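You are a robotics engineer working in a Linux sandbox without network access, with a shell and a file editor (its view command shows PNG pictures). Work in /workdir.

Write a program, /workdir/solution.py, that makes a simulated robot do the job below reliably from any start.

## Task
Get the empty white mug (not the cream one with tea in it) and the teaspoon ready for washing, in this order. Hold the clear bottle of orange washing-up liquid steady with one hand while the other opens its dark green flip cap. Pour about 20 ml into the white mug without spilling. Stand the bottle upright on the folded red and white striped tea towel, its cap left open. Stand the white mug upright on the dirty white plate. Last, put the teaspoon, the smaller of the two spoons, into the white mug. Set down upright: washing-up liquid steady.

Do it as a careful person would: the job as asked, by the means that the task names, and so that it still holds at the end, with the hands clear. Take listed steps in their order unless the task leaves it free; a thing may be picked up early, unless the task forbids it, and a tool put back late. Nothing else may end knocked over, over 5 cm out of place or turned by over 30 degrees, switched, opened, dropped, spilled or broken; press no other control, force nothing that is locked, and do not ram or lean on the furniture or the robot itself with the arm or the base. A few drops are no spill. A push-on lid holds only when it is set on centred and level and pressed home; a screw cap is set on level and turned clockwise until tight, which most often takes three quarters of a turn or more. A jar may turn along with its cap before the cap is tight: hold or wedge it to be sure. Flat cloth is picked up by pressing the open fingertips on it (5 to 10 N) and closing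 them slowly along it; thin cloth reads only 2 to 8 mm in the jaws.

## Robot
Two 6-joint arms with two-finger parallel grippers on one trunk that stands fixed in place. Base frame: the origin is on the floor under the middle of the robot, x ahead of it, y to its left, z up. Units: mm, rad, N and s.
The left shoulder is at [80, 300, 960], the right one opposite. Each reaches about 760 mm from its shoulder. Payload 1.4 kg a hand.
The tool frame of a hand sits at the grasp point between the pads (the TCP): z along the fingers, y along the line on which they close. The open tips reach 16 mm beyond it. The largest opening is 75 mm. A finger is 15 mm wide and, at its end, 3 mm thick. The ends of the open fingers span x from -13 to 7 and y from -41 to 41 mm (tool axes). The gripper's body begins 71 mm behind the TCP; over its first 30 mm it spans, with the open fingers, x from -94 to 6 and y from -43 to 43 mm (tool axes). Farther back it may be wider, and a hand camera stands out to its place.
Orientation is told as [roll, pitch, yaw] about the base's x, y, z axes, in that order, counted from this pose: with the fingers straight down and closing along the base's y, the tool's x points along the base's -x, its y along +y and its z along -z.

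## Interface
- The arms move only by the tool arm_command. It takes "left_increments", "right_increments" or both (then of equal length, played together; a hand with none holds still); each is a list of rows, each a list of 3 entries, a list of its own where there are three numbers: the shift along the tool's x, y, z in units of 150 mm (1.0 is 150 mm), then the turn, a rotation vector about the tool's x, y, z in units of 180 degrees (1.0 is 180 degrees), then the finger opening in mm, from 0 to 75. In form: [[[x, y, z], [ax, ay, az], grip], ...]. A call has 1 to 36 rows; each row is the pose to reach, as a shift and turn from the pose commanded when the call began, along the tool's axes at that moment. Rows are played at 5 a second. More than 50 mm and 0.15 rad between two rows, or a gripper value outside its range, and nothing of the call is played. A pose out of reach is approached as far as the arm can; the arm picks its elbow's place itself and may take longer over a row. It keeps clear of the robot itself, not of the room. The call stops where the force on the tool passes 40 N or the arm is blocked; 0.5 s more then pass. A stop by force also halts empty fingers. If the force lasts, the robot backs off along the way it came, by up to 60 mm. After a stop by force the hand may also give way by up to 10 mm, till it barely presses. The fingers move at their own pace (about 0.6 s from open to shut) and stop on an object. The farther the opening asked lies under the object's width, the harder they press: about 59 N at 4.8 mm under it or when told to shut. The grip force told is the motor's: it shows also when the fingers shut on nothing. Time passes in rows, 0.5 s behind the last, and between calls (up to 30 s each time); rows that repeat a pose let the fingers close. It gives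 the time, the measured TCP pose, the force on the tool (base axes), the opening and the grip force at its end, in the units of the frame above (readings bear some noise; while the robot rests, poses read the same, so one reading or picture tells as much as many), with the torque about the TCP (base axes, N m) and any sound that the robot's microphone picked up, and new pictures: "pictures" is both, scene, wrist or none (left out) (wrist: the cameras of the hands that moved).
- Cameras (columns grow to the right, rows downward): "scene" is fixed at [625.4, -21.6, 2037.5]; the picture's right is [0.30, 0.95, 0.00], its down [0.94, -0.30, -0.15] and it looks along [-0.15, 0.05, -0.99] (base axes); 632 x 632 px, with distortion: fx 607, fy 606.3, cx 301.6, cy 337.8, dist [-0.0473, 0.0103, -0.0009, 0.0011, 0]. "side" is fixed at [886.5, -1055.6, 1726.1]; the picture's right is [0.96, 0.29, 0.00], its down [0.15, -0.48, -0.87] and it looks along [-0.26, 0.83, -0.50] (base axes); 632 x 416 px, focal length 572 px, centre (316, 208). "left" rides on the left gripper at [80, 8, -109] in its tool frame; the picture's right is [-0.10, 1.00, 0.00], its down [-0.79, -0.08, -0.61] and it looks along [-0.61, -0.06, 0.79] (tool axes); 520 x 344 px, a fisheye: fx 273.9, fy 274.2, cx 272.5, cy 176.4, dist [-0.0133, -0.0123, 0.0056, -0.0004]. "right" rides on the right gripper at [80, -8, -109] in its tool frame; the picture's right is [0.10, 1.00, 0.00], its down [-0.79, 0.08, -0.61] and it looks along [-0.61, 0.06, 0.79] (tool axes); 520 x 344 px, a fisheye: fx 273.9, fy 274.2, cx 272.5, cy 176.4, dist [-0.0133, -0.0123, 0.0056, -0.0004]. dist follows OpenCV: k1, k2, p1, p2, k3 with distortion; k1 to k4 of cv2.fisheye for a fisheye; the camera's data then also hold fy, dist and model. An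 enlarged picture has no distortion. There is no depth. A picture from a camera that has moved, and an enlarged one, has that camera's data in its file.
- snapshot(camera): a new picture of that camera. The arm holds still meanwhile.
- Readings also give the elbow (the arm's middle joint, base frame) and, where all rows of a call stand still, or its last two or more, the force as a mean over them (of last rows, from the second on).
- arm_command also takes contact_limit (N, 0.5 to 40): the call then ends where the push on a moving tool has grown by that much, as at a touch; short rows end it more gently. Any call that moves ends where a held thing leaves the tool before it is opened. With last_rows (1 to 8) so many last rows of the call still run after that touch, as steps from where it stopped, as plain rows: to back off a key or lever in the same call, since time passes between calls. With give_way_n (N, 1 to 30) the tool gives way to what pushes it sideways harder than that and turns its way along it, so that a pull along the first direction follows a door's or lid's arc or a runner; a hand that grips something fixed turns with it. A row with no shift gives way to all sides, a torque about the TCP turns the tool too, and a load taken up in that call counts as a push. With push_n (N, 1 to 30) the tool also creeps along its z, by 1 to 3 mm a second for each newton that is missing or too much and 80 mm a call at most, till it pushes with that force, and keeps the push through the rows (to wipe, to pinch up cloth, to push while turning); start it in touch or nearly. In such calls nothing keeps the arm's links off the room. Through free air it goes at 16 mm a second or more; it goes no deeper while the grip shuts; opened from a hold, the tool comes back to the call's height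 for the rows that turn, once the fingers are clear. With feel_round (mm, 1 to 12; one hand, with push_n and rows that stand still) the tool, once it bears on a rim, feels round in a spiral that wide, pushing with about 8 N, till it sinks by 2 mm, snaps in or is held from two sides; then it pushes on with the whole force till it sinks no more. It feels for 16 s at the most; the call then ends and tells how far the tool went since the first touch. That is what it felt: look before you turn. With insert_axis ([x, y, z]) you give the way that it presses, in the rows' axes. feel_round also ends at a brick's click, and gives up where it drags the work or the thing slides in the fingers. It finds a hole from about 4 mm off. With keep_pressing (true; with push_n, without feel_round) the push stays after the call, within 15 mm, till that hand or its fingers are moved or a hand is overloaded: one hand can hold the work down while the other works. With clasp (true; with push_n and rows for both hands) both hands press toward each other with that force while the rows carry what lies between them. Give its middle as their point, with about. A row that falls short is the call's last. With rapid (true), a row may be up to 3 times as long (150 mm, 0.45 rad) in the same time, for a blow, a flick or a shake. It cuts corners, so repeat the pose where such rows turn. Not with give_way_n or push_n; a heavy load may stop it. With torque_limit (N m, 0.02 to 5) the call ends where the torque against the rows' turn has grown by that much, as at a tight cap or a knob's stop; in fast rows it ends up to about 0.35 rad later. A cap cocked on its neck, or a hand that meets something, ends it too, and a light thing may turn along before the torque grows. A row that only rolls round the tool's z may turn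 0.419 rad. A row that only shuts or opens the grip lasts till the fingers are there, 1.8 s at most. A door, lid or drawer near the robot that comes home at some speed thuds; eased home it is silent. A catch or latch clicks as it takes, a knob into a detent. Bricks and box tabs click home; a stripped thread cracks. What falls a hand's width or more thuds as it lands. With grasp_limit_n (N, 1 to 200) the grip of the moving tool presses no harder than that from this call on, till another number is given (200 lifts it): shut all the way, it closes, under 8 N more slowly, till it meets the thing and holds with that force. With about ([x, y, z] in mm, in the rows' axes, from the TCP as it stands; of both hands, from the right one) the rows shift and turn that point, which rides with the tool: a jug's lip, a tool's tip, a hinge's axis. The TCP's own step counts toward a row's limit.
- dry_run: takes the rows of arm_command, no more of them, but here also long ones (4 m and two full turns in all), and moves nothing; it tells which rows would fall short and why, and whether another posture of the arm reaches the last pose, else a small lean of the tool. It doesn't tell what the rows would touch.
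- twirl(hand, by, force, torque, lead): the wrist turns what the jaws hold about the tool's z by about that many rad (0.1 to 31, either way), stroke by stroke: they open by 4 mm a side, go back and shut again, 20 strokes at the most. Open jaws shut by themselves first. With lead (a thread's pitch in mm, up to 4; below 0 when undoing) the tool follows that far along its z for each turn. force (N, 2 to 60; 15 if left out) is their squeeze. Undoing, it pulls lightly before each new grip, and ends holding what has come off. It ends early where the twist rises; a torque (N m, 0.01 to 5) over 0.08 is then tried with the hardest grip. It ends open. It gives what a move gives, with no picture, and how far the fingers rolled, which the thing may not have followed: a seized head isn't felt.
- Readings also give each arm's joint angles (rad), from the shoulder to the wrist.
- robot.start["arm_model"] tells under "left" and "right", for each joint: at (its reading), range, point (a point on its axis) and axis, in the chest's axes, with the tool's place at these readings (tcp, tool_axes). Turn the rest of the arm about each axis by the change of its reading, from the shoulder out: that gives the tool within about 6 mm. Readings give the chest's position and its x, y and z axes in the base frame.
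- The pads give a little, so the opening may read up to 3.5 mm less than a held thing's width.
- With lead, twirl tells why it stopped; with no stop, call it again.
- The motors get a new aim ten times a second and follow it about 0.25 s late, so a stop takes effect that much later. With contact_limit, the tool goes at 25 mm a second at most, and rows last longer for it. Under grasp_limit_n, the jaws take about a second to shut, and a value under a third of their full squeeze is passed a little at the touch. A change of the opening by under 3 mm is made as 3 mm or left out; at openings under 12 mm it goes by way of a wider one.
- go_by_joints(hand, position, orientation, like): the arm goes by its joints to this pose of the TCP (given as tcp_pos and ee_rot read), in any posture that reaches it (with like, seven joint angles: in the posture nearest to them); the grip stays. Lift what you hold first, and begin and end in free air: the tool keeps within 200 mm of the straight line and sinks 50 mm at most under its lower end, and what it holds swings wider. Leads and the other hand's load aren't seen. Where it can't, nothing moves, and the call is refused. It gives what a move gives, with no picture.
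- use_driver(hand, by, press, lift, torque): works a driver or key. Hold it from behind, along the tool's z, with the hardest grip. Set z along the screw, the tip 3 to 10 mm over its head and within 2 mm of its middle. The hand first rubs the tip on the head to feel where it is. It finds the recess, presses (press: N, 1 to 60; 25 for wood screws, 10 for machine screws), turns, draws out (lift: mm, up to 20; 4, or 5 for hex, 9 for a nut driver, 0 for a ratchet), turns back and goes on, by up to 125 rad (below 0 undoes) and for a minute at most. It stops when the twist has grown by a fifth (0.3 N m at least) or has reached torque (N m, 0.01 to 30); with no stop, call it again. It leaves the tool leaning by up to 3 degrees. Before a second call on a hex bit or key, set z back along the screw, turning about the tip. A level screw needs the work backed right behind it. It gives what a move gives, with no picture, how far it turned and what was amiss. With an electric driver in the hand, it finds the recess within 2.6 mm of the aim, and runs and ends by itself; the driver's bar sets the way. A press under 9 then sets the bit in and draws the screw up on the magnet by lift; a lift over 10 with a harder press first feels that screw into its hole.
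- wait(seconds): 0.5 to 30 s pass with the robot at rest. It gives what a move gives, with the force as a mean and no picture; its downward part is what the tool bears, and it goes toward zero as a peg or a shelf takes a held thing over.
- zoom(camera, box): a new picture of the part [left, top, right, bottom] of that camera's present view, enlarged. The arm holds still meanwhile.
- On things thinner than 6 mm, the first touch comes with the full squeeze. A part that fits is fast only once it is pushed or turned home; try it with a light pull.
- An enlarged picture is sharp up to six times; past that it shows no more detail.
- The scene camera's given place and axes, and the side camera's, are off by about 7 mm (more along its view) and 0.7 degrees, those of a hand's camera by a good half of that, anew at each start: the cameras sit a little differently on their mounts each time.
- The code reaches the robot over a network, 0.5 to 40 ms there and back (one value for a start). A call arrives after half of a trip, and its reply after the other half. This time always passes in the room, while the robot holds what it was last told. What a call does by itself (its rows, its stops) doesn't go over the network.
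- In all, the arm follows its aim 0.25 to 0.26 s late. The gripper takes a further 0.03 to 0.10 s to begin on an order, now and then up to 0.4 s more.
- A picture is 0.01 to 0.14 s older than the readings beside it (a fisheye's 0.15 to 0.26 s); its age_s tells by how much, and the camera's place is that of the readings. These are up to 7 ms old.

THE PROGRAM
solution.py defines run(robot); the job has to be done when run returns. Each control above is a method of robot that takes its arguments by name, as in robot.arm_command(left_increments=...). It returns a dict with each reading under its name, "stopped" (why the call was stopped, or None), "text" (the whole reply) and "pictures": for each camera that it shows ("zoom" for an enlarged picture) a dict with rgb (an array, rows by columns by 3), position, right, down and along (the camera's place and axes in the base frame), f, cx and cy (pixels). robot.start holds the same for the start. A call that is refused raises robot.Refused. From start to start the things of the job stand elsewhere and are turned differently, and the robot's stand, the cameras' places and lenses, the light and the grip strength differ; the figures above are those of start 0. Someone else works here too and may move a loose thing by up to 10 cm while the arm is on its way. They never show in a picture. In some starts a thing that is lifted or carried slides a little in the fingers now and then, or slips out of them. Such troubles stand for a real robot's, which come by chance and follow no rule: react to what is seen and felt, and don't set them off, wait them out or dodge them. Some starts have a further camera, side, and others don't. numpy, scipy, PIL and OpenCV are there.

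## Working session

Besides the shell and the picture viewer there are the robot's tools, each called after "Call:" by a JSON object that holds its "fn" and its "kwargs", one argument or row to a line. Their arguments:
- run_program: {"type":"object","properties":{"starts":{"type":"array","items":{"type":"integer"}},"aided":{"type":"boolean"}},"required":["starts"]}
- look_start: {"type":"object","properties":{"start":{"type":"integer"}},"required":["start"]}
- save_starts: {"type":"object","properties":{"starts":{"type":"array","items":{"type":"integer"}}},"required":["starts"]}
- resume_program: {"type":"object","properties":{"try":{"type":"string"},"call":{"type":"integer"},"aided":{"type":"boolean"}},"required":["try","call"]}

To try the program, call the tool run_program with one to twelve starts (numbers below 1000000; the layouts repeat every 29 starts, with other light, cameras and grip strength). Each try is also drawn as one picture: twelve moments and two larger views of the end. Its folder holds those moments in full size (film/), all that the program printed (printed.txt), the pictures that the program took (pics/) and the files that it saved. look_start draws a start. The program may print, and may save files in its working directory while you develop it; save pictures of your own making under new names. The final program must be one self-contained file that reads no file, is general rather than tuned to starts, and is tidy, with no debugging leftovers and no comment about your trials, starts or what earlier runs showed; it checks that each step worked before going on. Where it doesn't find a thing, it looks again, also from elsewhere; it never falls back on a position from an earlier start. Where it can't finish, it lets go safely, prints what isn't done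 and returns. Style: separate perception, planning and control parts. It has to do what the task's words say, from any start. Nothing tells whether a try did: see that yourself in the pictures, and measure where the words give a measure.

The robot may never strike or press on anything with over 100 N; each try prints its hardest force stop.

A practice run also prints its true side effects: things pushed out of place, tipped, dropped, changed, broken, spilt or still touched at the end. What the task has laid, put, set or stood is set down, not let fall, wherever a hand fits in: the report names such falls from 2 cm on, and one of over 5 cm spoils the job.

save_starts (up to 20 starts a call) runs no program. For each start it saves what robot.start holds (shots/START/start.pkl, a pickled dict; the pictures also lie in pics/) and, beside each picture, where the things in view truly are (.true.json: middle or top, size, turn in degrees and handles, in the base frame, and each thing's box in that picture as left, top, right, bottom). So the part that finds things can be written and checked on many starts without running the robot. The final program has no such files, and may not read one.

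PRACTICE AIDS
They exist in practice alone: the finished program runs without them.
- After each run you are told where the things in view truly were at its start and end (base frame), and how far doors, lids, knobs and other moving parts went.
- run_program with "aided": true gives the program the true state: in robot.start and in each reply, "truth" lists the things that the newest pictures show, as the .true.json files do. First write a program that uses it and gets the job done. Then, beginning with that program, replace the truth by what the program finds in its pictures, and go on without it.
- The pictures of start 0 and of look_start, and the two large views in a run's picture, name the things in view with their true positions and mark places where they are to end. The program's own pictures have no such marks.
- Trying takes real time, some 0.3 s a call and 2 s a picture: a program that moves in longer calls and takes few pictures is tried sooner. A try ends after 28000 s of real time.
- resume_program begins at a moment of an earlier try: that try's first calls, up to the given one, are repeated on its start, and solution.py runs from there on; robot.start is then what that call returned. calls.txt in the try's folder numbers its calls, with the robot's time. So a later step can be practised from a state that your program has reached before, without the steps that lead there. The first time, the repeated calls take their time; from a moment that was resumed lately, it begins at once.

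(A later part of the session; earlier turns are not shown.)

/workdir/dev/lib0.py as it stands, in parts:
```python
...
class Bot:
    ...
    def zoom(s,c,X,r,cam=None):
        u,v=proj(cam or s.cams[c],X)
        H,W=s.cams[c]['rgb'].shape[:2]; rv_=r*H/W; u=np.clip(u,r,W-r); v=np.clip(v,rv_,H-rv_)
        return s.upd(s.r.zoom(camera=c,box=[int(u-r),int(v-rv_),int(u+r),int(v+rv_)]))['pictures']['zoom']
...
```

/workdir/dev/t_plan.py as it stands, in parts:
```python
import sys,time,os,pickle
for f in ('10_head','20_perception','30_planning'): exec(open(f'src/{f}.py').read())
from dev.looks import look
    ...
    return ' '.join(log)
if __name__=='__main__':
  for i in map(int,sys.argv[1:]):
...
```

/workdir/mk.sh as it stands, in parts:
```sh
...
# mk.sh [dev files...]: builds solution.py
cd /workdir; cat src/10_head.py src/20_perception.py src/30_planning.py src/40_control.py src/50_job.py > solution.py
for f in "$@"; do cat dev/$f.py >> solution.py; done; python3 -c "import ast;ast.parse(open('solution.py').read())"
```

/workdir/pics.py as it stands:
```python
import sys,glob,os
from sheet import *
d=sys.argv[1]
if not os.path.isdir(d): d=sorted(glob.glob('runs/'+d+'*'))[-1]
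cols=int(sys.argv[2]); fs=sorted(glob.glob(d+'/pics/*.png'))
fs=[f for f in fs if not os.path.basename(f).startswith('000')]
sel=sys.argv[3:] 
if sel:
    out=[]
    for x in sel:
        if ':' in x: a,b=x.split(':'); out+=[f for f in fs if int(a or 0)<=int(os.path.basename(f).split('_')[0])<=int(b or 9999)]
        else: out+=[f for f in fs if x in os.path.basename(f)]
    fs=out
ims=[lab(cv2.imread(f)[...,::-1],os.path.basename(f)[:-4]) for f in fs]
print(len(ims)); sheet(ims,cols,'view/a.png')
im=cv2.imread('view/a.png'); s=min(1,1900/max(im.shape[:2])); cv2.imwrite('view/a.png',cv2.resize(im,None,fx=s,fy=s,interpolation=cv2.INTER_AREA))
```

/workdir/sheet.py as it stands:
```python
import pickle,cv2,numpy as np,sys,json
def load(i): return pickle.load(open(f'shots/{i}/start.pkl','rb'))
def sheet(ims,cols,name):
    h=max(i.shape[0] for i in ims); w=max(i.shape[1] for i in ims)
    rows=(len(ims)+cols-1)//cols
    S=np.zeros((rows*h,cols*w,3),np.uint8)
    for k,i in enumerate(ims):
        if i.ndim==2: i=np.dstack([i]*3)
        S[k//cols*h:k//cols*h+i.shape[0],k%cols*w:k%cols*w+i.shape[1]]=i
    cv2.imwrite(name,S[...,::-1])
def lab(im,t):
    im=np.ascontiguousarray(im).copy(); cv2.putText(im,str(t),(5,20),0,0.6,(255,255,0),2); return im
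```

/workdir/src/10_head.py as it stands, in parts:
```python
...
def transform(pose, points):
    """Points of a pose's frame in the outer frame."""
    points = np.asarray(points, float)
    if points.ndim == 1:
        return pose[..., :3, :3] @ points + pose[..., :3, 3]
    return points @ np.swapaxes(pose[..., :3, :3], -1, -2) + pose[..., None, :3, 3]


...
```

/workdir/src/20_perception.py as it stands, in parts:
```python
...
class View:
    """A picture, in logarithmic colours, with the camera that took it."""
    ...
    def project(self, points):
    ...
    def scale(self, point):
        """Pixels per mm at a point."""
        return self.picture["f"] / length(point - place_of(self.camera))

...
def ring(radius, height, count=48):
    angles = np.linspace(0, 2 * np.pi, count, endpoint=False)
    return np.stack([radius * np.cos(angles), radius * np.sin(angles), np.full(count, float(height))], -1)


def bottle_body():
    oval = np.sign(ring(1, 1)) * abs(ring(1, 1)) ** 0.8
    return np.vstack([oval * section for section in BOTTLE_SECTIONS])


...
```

Call:
{"fn": "run_program", "kwargs": {
  "starts": [0,4,9,14],
  "aided": true
}}

```text
start 0: the program ran to its end; ended at 67 s after 45 calls; force stops 0; side effects: none; picture: runs/025_start0/film.png
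truly, at the start (base frame, mm): washing-up liquid bottle middle [597.0, 171.0, 1007.0], turned -101.0 degrees; flip lid middle [596.0, 171.0, 1118.0], turned to -0.0 degrees (shut 0.0, open 150.0); mug middle [479.0, 218.0, 947.0], turned 23.0 degrees; folded tea towel middle [761.0, 1.0, 908.0], turned 43.0 degrees; side plate middle [517.0, -78.0, 910.0], turned 10.0 degrees; teaspoon middle [453.0, -276.0, 907.0], turned -167.0 degrees; cutlery drawer middle [609.0, 150.0, 754.0], slid to 0.0 (shut 0.0, open 400.0); tumbler middle [600.0, -570.0, 946.0], turned -90.0 degrees; food cupboard door middle [424.0, -351.0, 503.0], turned to 0.0 degrees (shut 0.0, open 100.0); utensil drawer middle [608.0, 150.0, 600.0], slid to 0.0 (shut 0.0, open 400.0); mug middle [740.0, -370.0, 947.0], turned -125.0 degrees
truly, at the end (base frame, mm): washing-up liquid bottle middle [597.0, 171.0, 1007.0], turned -101.0 degrees; flip lid middle [596.0, 171.0, 1118.0], turned to -0.0 degrees (shut 0.0, open 150.0); mug middle [477.0, 292.0, 947.0], turned 27.0 degrees; folded tea towel middle [761.0, 1.0, 908.0], turned 43.0 degrees; side plate middle [517.0, -78.0, 910.0], turned 10.0 degrees; teaspoon middle [453.0, -276.0, 907.0], turned -167.0 degrees
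truly, parts that move: flip lid turns from 0 (shut) to 150 (open) degrees: -0 at the start, -0 to -0 on the way, -0 at the end; cutlery drawer slides from 0 (shut) to 400 (open) mm: 0 at the start, 0 to 0 on the way, 0 at the end; food cupboard door turns from 0 (shut) to 100 (open) degrees: 0 at the start, 0 to 0 on the way, 0 at the end; utensil drawer slides from 0 (shut) to 400 (open) mm: 0 at the start, 0 to 0 on the way, 0 at the end; kettle switch turns from 0 (shut) to 14 (open) degrees: 0 at the start, 0 to 0 on the way, 0 at the end
[11 19s] sight left plate 0.97 [-16.3  -1.1   4.8] [-2.7  0.3 -6.2] range [64.1 50. ]
[15 26s] sight right plate 0.97 [-0.3 -5.6  4.1] [-2.4 -1.9  0.5] range [45.8 47.1]
[20 34s] sight right bottle 0.54 [8.3 7.4 2.2] [-4.8  4.6  4.3] range [15.4 13.1]
[23 38s] sight right bottle 0.36 [ 13.5  -2.1 -18.1] [-2.1 -4.   4. ] range [13.7 11.5]
[27 41s] sight right bottle 0.31 [ 7.9 -2.1 14.9] [-2.  -0.8  7.2] range [12.6 12.4]
[33 52s] sight left mug 0.90 [-2.  -4.9 -4.8] [-0.6  0.9 -2.3] range [14.1  8.6]
[36 54s] sight left mug 0.22 [19.8 -6.3  3.1] [-3.4  0.8 -3.3] range [12.3  8.2]
[36 54s] the left hand does not see the mug where it was
[41 61s] sight right spoon 0.61 [ 5.3  1.5 -7.5] [ 1.9 -1.9  3.1] range [19.2  8.5]
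[44 64s] sight right spoon 0.39 [ 8.8  1.1 -7.6] [ 0.1  2.7 -0.8] range [12.3  9.4]
[45 67s] [array([-0.3,  0.3, -0.6,  0.8,  3.1, -0.7]), array([ 0.6,  0.1, -0.4, -0.6, -0.7,  4.1])] [  6.1 -15.2   0. ] [ 12.6  -3.  -10. ]

start 4: the program ran to its end; ended at 66 s after 47 calls; force stops 0; side effects: none; picture: runs/025_start4/film.png
truly, at the start (base frame, mm): washing-up liquid bottle middle [531.0, 158.0, 1007.0], turned 2.0 degrees; flip lid middle [531.0, 157.0, 1118.0], turned to -0.0 degrees (shut 0.0, open 150.0); mug middle [545.0, 373.0, 947.0], turned -22.0 degrees; folded tea towel middle [763.0, 23.0, 908.0], turned 99.0 degrees; side plate middle [497.0, -109.0, 910.0], turned 167.0 degrees; teaspoon middle [476.0, -344.0, 907.0], turned 144.0 degrees; cutlery drawer middle [609.0, 150.0, 754.0], slid to 0.0 (shut 0.0, open 400.0); tumbler middle [600.0, -570.0, 946.0], turned -90.0 degrees; food cupboard door middle [424.0, -351.0, 503.0], turned to 0.0 degrees (shut 0.0, open 100.0); utensil drawer middle [608.0, 150.0, 600.0], slid to 0.0 (shut 0.0, open 400.0); mug middle [740.0, -370.0, 947.0], turned -125.0 degrees
truly, at the end (base frame, mm): washing-up liquid bottle middle [531.0, 158.0, 1007.0], turned 2.0 degrees; flip lid middle [531.0, 157.0, 1118.0], turned to -0.0 degrees (shut 0.0, open 150.0); mug middle [545.0, 373.0, 947.0], turned -22.0 degrees; folded tea towel middle [763.0, 23.0, 908.0], turned 99.0 degrees; side plate middle [497.0, -109.0, 910.0], turned 167.0 degrees; teaspoon middle [476.0, -344.0, 907.0], turned 144.0 degrees
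truly, parts that move: flip lid turns from 0 (shut) to 150 (open) degrees: -0 at the start, -0 to -0 on the way, -0 at the end; cutlery drawer slides from 0 (shut) to 400 (open) mm: 0 at the start, 0 to 0 on the way, 0 at the end; food cupboard door turns from 0 (shut) to 100 (open) degrees: 0 at the start, 0 to 0 on the way, 0 at the end; utensil drawer slides from 0 (shut) to 400 (open) mm: 0 at the start, 0 to 0 on the way, 0 at the end; kettle switch turns from 0 (shut) to 14 (open) degrees: 0 at the start, 0 to 0 on the way, 0 at the end
[11 20s] sight left plate 0.97 [-33.1  -7.3   7.5] [-0.6 -1.4 -6.4] range [64.8 50. ]
[15 26s] sight right plate 0.97 [-2.1 -5.5 16.5] [-0.5 -3.4 -5.6] range [44.1 46.1]
[20 33s] sight left bottle 0.44 [19.9  0.6 -1.9] [ 2.2  5.7 -0.5] range [13.6 12. ]
[23 36s] sight left bottle 0.33 [-9.3 -0.7 -9.9] [ 2.8  6.4 -0. ] range [13.2  9.7]
[29 41s] sight left bottle 0.43 [ -7.5  -0.3 -16.6] [ 1.7 -3.6 -3.1] range [10.8 10.9]
[35 50s] sight left mug 0.88 [4.6 1.4 4.9] [ 1.4  1.3 -5.4] range [19.8 10.6]
[38 53s] sight left mug 0.80 [ 0.1 -2.6  2.4] [-0.9  0.6 -5.8] range [12.3  8.4]
[43 60s] sight right spoon 0.76 [-4.4 -7.8 -1.5] [-0.2 -0.6 -1.3] range [15.   9.1]
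[46 63s] sight right spoon 0.51 [  5.   -5.1 -13.9] [ 0.2  1.8 -0.1] range [12.4  9.9]
[47 66s] [array([ 0.2, -0.4,  0.2,  1. ,  0.9,  1.3]), array([ 0.1,  0.6, -0.1,  1.2, -1.1,  1.9])] [36.5  3.5  0. ] [ 32.8   4.8 -10. ]

start 9: the program crashed; ended at 19 s after 11 calls; force stops 0; side effects: none; picture: runs/025_start9/film.png
truly, at the start (base frame, mm): washing-up liquid bottle middle [500.0, 98.0, 1007.0], turned 26.0 degrees; flip lid middle [501.0, 97.0, 1118.0], turned to -0.0 degrees (shut 0.0, open 150.0); mug middle [531.0, 391.0, 947.0], turned 112.0 degrees; folded tea towel middle [770.0, 70.0, 908.0], turned -90.0 degrees; side plate middle [580.0, -70.0, 910.0], turned -90.0 degrees; teaspoon middle [502.0, -249.0, 907.0], turned 150.0 degrees; cutlery drawer middle [659.0, 200.0, 754.0], slid to 0.0 (shut 0.0, open 400.0); tumbler middle [650.0, -520.0, 946.0], turned -90.0 degrees; food cupboard door middle [474.0, -301.0, 503.0], turned to 0.0 degrees (shut 0.0, open 100.0); utensil drawer middle [658.0, 200.0, 600.0], slid to 0.0 (shut 0.0, open 400.0); mug middle [790.0, -320.0, 947.0], turned -125.0 degrees; spoon middle [805.0, 385.0, 909.0], turned -16.0 degrees
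truly, at the end (base frame, mm): washing-up liquid bottle middle [500.0, 98.0, 1007.0], turned 26.0 degrees; flip lid middle [501.0, 97.0, 1118.0], turned to -0.0 degrees (shut 0.0, open 150.0); mug middle [531.0, 391.0, 947.0], turned 112.0 degrees; folded tea towel middle [770.0, 70.0, 908.0], turned -90.0 degrees; side plate middle [580.0, -70.0, 910.0], turned -90.0 degrees; teaspoon middle [502.0, -249.0, 907.0], turned 150.0 degrees; mug middle [830.0, -160.0, 947.0], turned -70.0 degrees; cutlery drawer middle [659.0, 200.0, 754.0], slid to 0.0 (shut 0.0, open 400.0); mug middle [790.0, -320.0, 947.0], turned -125.0 degrees
truly, parts that move: flip lid turns from 0 (shut) to 150 (open) degrees: -0 at the start, -0 to -0 on the way, -0 at the end; cutlery drawer slides from 0 (shut) to 400 (open) mm: 0 at the start, 0 to 0 on the way, 0 at the end; food cupboard door turns from 0 (shut) to 100 (open) degrees: 0 at the start, 0 to 0 on the way, 0 at the end; utensil drawer slides from 0 (shut) to 400 (open) mm: 0 at the start, 0 to 0 on the way, 0 at the end
[11 19s] sight left plate 0.90 [ 56.3 -42.7  21.2] [ 3.5  6.2 -5.9] range [66.9 50.6]
Traceback (most recent call last):
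  File "solution.py", line 1303, in run
    truth_of(robot.start); j=Job(robot); j.stow(); j.survey(); j.calibrate(); P=j.planner
                                                               ~~~~~~~~~~~^^
  File "solution.py", line 1269, in calibrate
    self.look_at(arm, "plate", arm.pose)
    ~~~~~~~~~~~~^^^^^^^^^^^^^^^^^^^^^^^^
  File "solution.py", line 1265, in look_at
    self.eyes.sight(arm, name)
    ~~~~~~~~~~~~~~~^^^^^^^^^^^
  File "solution.py", line 1296, in sight
    try: return _sight(self,arm,name,*a,**k)
                ~~~~~~^^^^^^^^^^^^^^^^^^^^^^
  File "solution.py", line 737, in sight
    raise Trouble(f"the {arm.side} hand does not see the {name} where it was")
<run_path>.Trouble: the left hand does not see the plate where it was

start 14: the program crashed; ended at 20 s after 11 calls; force stops 0; side effects: none; picture: runs/025_start14/film.png
truly, at the start (base frame, mm): washing-up liquid bottle middle [520.0, -44.0, 1007.0], turned -134.0 degrees; flip lid middle [519.0, -43.0, 1118.0], turned to -0.0 degrees (shut 0.0, open 150.0); mug middle [485.0, 294.0, 947.0], turned -163.0 degrees; folded tea towel middle [777.0, -106.0, 908.0], turned -33.0 degrees; side plate middle [530.0, -220.0, 910.0], turned -90.0 degrees; teaspoon middle [467.0, -366.0, 907.0], turned 173.0 degrees; cutlery drawer middle [609.0, 50.0, 754.0], slid to 0.0 (shut 0.0, open 400.0); food cupboard door middle [424.0, -451.0, 503.0], turned to 0.0 degrees (shut 0.0, open 100.0)
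truly, at the end (base frame, mm): washing-up liquid bottle middle [520.0, -44.0, 1007.0], turned -134.0 degrees; flip lid middle [519.0, -43.0, 1118.0], turned to -0.0 degrees (shut 0.0, open 150.0); mug middle [485.0, 294.0, 947.0], turned -163.0 degrees; folded tea towel middle [777.0, -106.0, 908.0], turned -33.0 degrees; side plate middle [530.0, -220.0, 910.0], turned -90.0 degrees; teaspoon middle [467.0, -366.0, 907.0], turned 173.0 degrees; cutlery drawer middle [609.0, 50.0, 754.0], slid to 0.0 (shut 0.0, open 400.0); mug middle [780.0, -310.0, 947.0], turned -70.0 degrees; mug middle [740.0, -470.0, 947.0], turned -125.0 degrees
truly, parts that move: flip lid turns from 0 (shut) to 150 (open) degrees: -0 at the start, -0 to -0 on the way, -0 at the end; cutlery drawer slides from 0 (shut) to 400 (open) mm: 0 at the start, 0 to 0 on the way, 0 at the end; food cupboard door turns from 0 (shut) to 100 (open) degrees: 0 at the start, 0 to 0 on the way, 0 at the end
[11 20s] sight left plate 0.88 [12.2 27.6 17.2] [1.4 8.3 0.6] range [65.9 51.7]
Traceback (most recent call last):
  File "solution.py", line 1303, in run
    truth_of(robot.start); j=Job(robot); j.stow(); j.survey(); j.calibrate(); P=j.planner
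                                                               ~~~~~~~~~~~^^
  File "solution.py", line 1269, in calibrate
    self.look_at(arm, "plate", arm.pose)
    ~~~~~~~~~~~~^^^^^^^^^^^^^^^^^^^^^^^^
  File "solution.py", line 1265, in look_at
    self.eyes.sight(arm, name)
    ~~~~~~~~~~~~~~~^^^^^^^^^^^
  File "solution.py", line 1296, in sight
    try: return _sight(self,arm,name,*a,**k)
                ~~~~~~^^^^^^^^^^^^^^^^^^^^^^
  File "solution.py", line 737, in sight
    raise Trouble(f"the {arm.side} hand does not see the {name} where it was")
<run_path>.Trouble: the left hand does not see the plate where it was
```

```bash
cd /workdir && export PYTHONPATH=$PYTHONPATH:.; wc src/*; cat > dev/show.py <<'EOF'
import sys,glob
for f in ('10_head','20_perception'): exec(open(f'src/{f}.py').read())
from sheet import *
def logs(pats):
    out=[]
    for p in pats:
        for f in sorted(glob.glob(f'runs/{p}*/log.pkl')):
            out+=[dict(L,run=f.split('/')[1].replace('_start','/')) for L in pickle.load(open(f,'rb'))]
    return out
def draw(L,found=None,outline=None,text=None,size=380,rad_=None):
    v=View(L['picture'],L['camera']); o=L['outline']; c=transform(L['pose'],o.mean((0,1))); h=rad_ or min(172,max(55*v.scale(c),0.8*np.ptp(v.project(transform(L['pose'],o[:,0])),axis=0).max()))
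    u=v.project(c); k=size/(2*h); M=np.array([[k,0,size/2-k*u[0]],[0,k,size/2-k*u[1]]]); im=cv2.warpAffine(L['picture']['rgb'],M,(size,size),flags=cv2.INTER_CUBIC); im=np.uint8(255*(im/255.)**.7)
    for P,oo,col in ((L['pose'],o,(255,0,255)),(L['found'] if found is None else found,o if outline is None else outline,(0,255,0))):
        for p in v.project(transform(P,oo[::2,0])): cv2.circle(im,tuple(np.int32(M@[*p,1]+.5)),1,col,-1)
    return lab(im,text or '%s c%d %.2f'%(L['run'],L['call'],L['score']))
if __name__=='__main__':
    Ls=[L for L in logs(sys.argv[2:]) if sys.argv[1] in ('all',L['name'])]
    sheet([draw(L) for L in Ls[:20]],5,'view/a.png')
EOF
python3 dev/show.py all 025; python3 pics.py 025_start9 2 left; cp view/a.png view/b.png;  python3 dev/show.py all 025
```

```text
  188   978  7658 src/10_head.py
  553  2919 25900 src/20_perception.py
  364  2573 20303 src/30_planning.py
  129   563  5516 src/40_control.py
   36   110  1375 src/50_job.py
 1270  7143 60752 total
1
```

View /workdir/view/a.png

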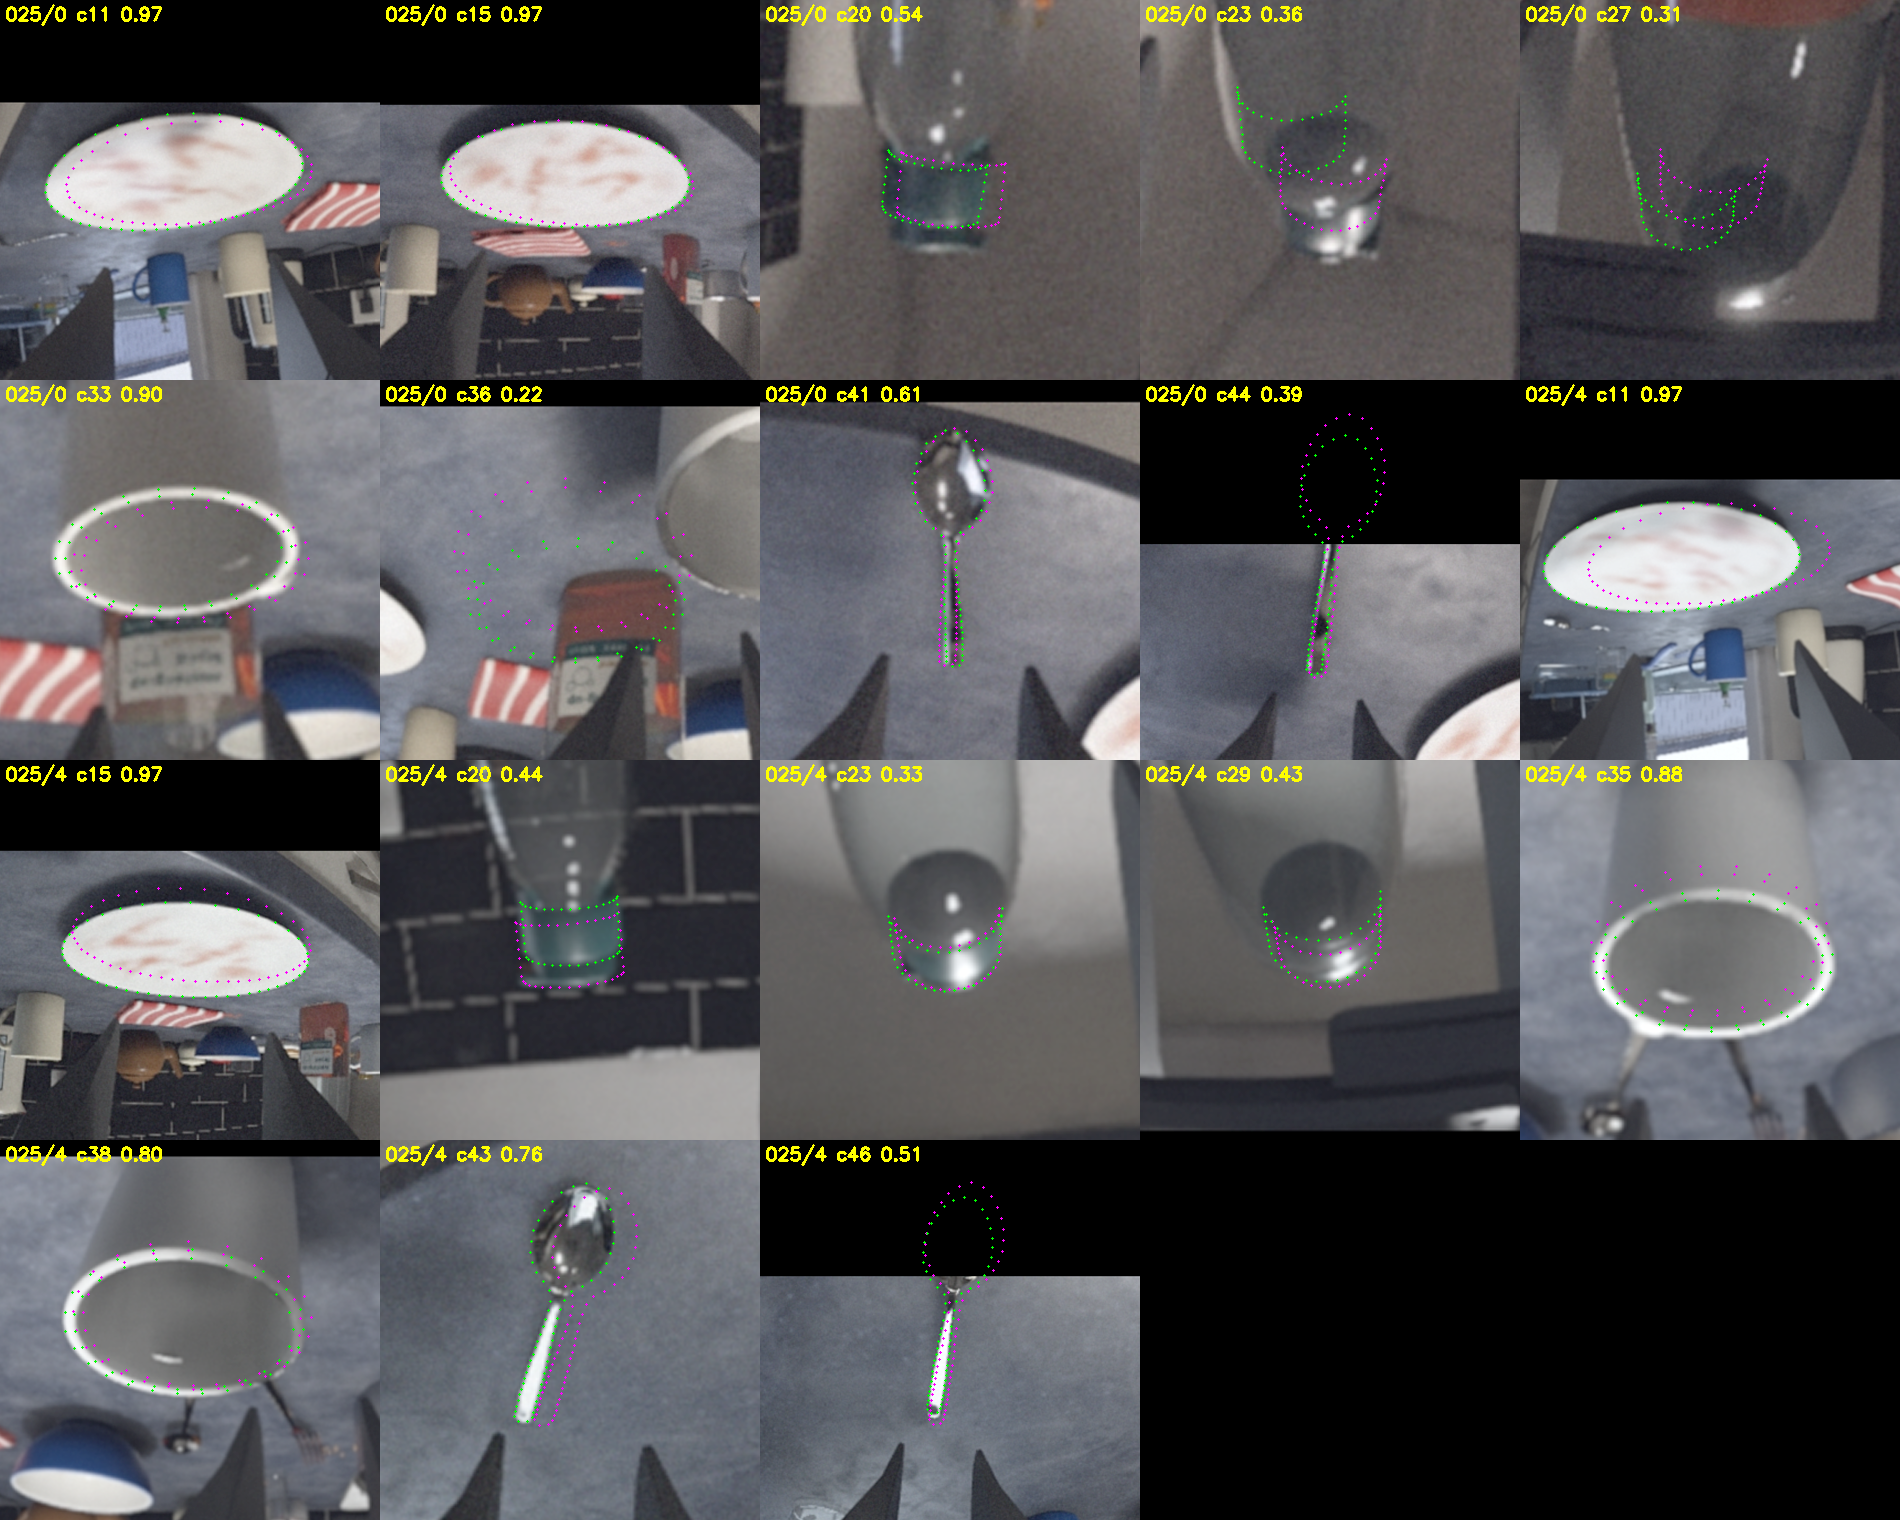

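```bash
cd /workdir && export PYTHONPATH=$PYTHONPATH:.; cat > /tmp/s.py <<'EOF'
from dev.show import *
ims=[]
for L in logs(['025']):
    if L['name']=='bottle':
        im=np.uint8(255*(L['picture']['rgb']/255.)**.7); v=View(L['picture'],L['camera']); im=cv2.resize(im,None,fx=1.2,fy=1.2,interpolation=cv2.INTER_CUBIC)
        for p in v.project(transform(L['pose'],np.vstack([bottle_body()[::3],ring(15.3,213.5,12)]))): cv2.circle(im,np.int32(p*1.2+.5),1,(255,0,255),-1)
        ims.append(lab(im,'%s c%d'%(L['run'],L['call'])))
for s in (9,14):
    f=sorted(glob.glob(f'runs/025_start{s}/pics/*left.png'))[-1]; ims.append(lab(cv2.resize(cv2.imread(f)[...,::-1],None,fx=1.2,fy=1.2),s))
sheet(ims,3,'view/a.png')
EOF
python3 /tmp/s.py
```

```text
(no output)
```

View /workdir/view/a.png

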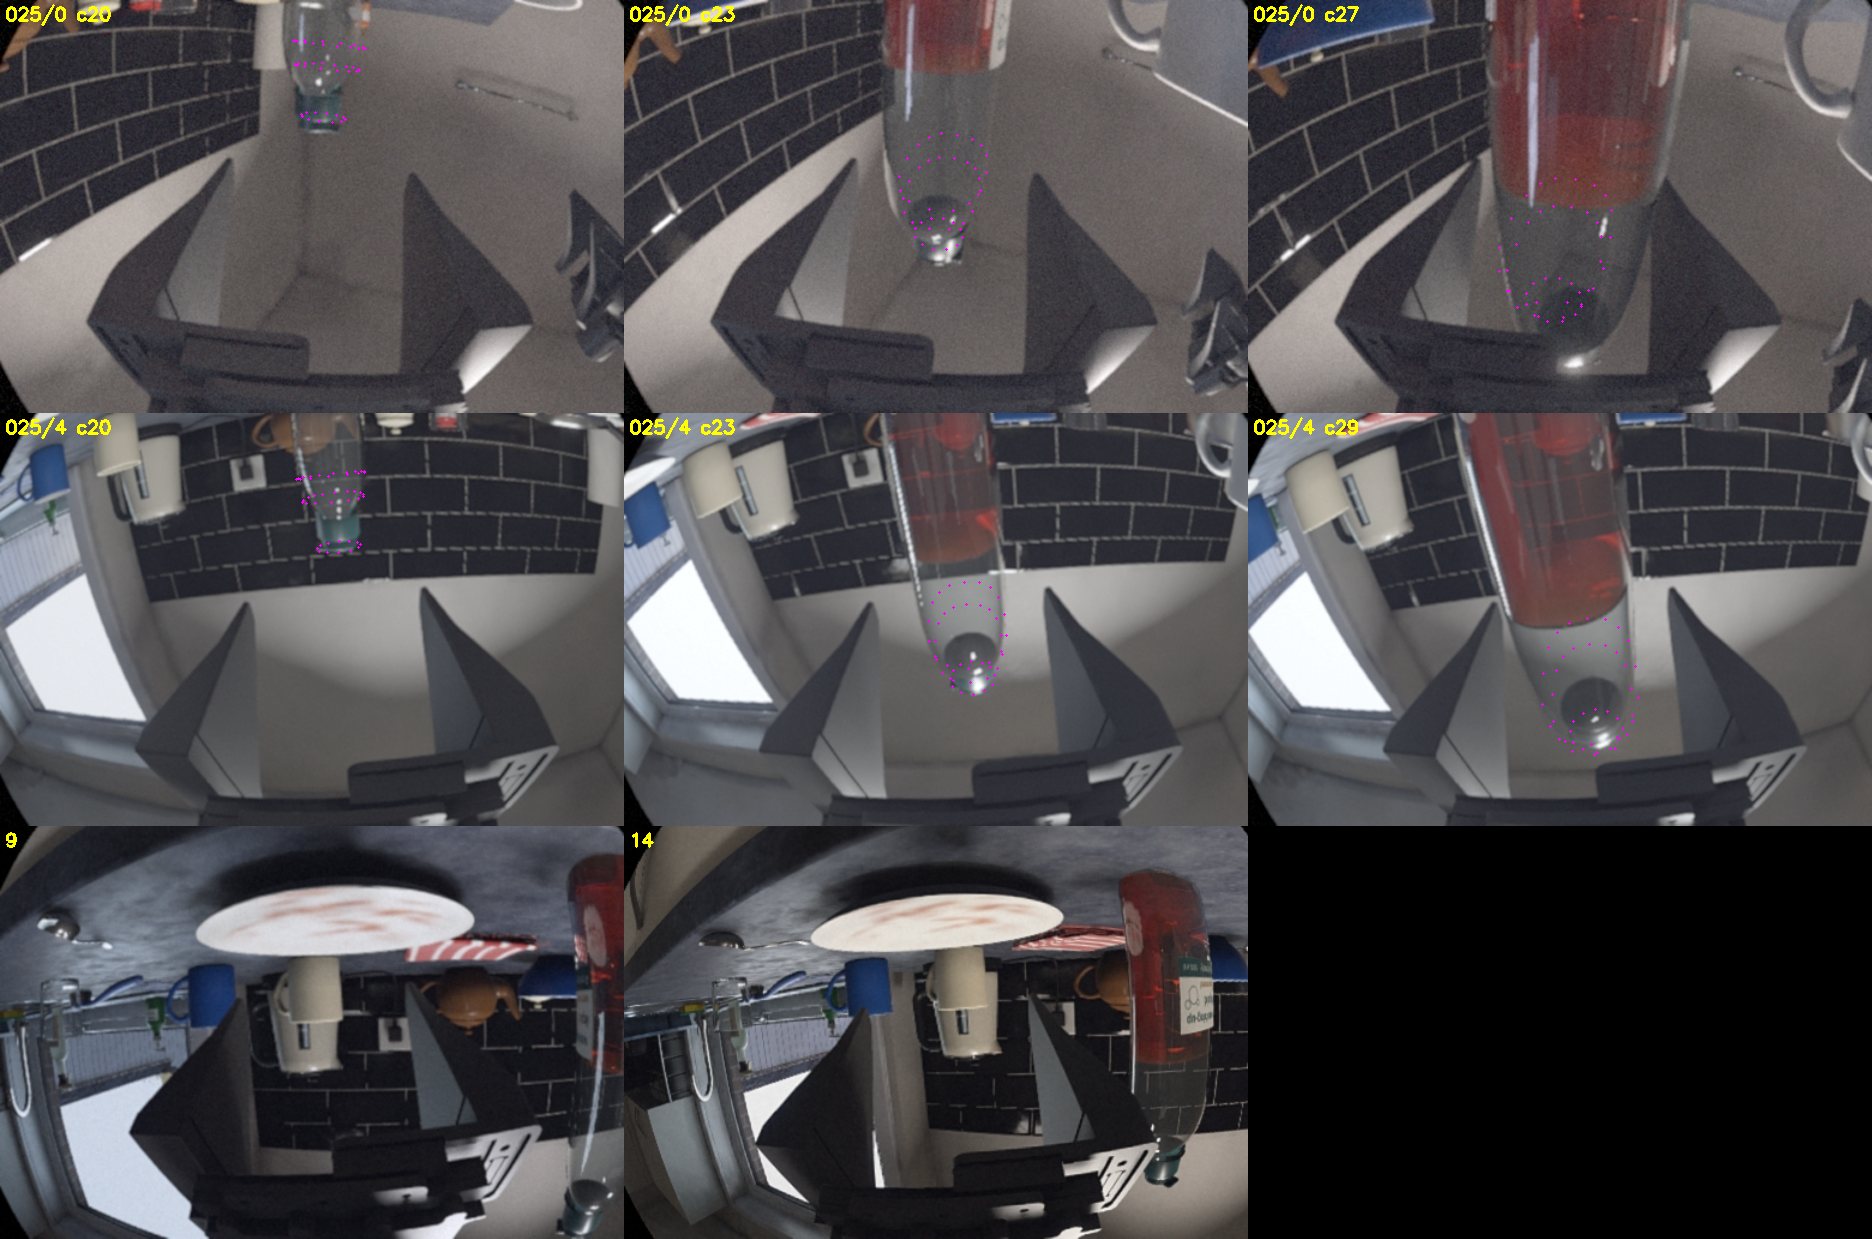

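```bash
cd /workdir && export PYTHONPATH=$PYTHONPATH:.; cat > /tmp/s.py <<'EOF'
from dev.show import *
import json
ims=[]
for f in sorted(glob.glob('runs/01[34]_start14/pics/*zoom.png'))[:20]:
    im=cv2.imread(f)[...,::-1]; im=np.uint8(255*(im/255.)**.55); j=json.load(open(f[:-3]+'json'))
    k=380/max(im.shape[:2]); ims.append(lab(cv2.resize(im,None,fx=k,fy=k,interpolation=cv2.INTER_AREA),f[5:8]+f[-13:-9]+' %d'%j['position'][2]))
sheet(ims,5,'view/a.png')
EOF
python3 /tmp/s.py; cat dev/t_geo.py | head -40
```

```text
exec(open('src/10_head.py').read()); exec(open('src/20_perception.py').read())
from dev.looks import look
from sheet import *
np.set_printoptions(precision=2,suppress=True,linewidth=200)
D=[look(i) for i in range(20)]
V=[View(d['washing-up liquid bottle']) for d in D]
P=[]
for d,v in zip(D,V):
    c,_=spot_cap(View(d['scene'])); g=c@turn('z',d['T']['bottle'][2]); P.append(v.fit(bottle_outline(v,g,0)[36:],g,(8,8,0,0))[0])
def sring(a,b,h,n):
    r=ring(1,h); r[:,:2]=np.sign(r[:,:2])*abs(r[:,:2])**(2/n)*[a,b]; return r
def body(v,p,x): return silhouette(v,p,np.vstack([sring(x[0],x[1],4,x[2]),sring(x[0],x[1],x[3],x[2]),sring(x[4],x[5],x[6],x[2])]),60)
def collar(v,p,x): return np.vstack([silhouette(v,p,np.vstack([ring(x[0],x[1]),ring(x[2],213.5)]),30),strokes(ring(x[3],213.5),30)])
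def lid(v,p,x): return np.vstack([silhouette(v,p,np.vstack([ring(x[0],213.5),ring(x[0],x[1])]),30),strokes([(a*x[2],y,x[5]) for a,y in ((-1,-x[3]),(-1,-x[4]),(1,-x[4]),(1,-x[3]))],24)])
X=[np.array([41,23,2.3,165,35,21,180.]),np.array([17.5,195,15.6,15.3]),np.array([12.4,221,6.75,9,17,222.5])]
S=[np.array([1,1,.2,6,2,1,6.]),np.array([.6,2,.4,.4]),np.array([.4,1,.4,.6,.6,1])]
F=[body,collar,lid]
rng=np.random.default_rng(0)
for it,tol in enumerate((4,3,2,1.5,1.)):
    for k in range(3):
        f=lambda x:np.mean([v.agreement(F[k](v,p,x),p,tol) for v,p in zip(V,P)])
        best=f(X[k])
        for j in range(160):
            x=X[k]+S[k]*rng.normal(size=len(X[k]))*(rng.random(len(X[k]))<.4)*tol/4; s=f(x)
            if s>best: best,X[k]=s,x
        print(it,k,X[k],round(best,3))
    P=[v.fit(np.vstack([F[k](v,p,X[k]) for k in range(3)]),p,(2,2,0,.01))[0] for v,p in zip(V,P)]
ims=[]
for v,p in list(zip(V,P))[2:8]:
    im=v.picture['rgb'].copy(); o=np.vstack([F[k](v,p,X[k]) for k in range(3)])
    for a in v.project(transform(p,o.mean(1))): cv2.circle(im,tuple(np.int32(a+.5)),1,(0,255,0),-1)
    ims.append(im)
sheet(ims,3,'view/a.png')
V=[View(d['mug']) for d in D]; res={}
for ro,ri in ((39,34.5),(39,35.5),(39,36),(39.3,35.5),(39.5,35.5),(38.7,35.5),(39,35),(39.3,36)):
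    o=np.vstack([strokes(ring(r,93.5),48) for r in (ro,ri)]); sc=[]
    for d,v in zip(D,V):
        sc.append(v.fit(o,standing(*d['T']['mug']),(36,20,0,0))[1])
    print(ro,ri,np.median(sc))
```

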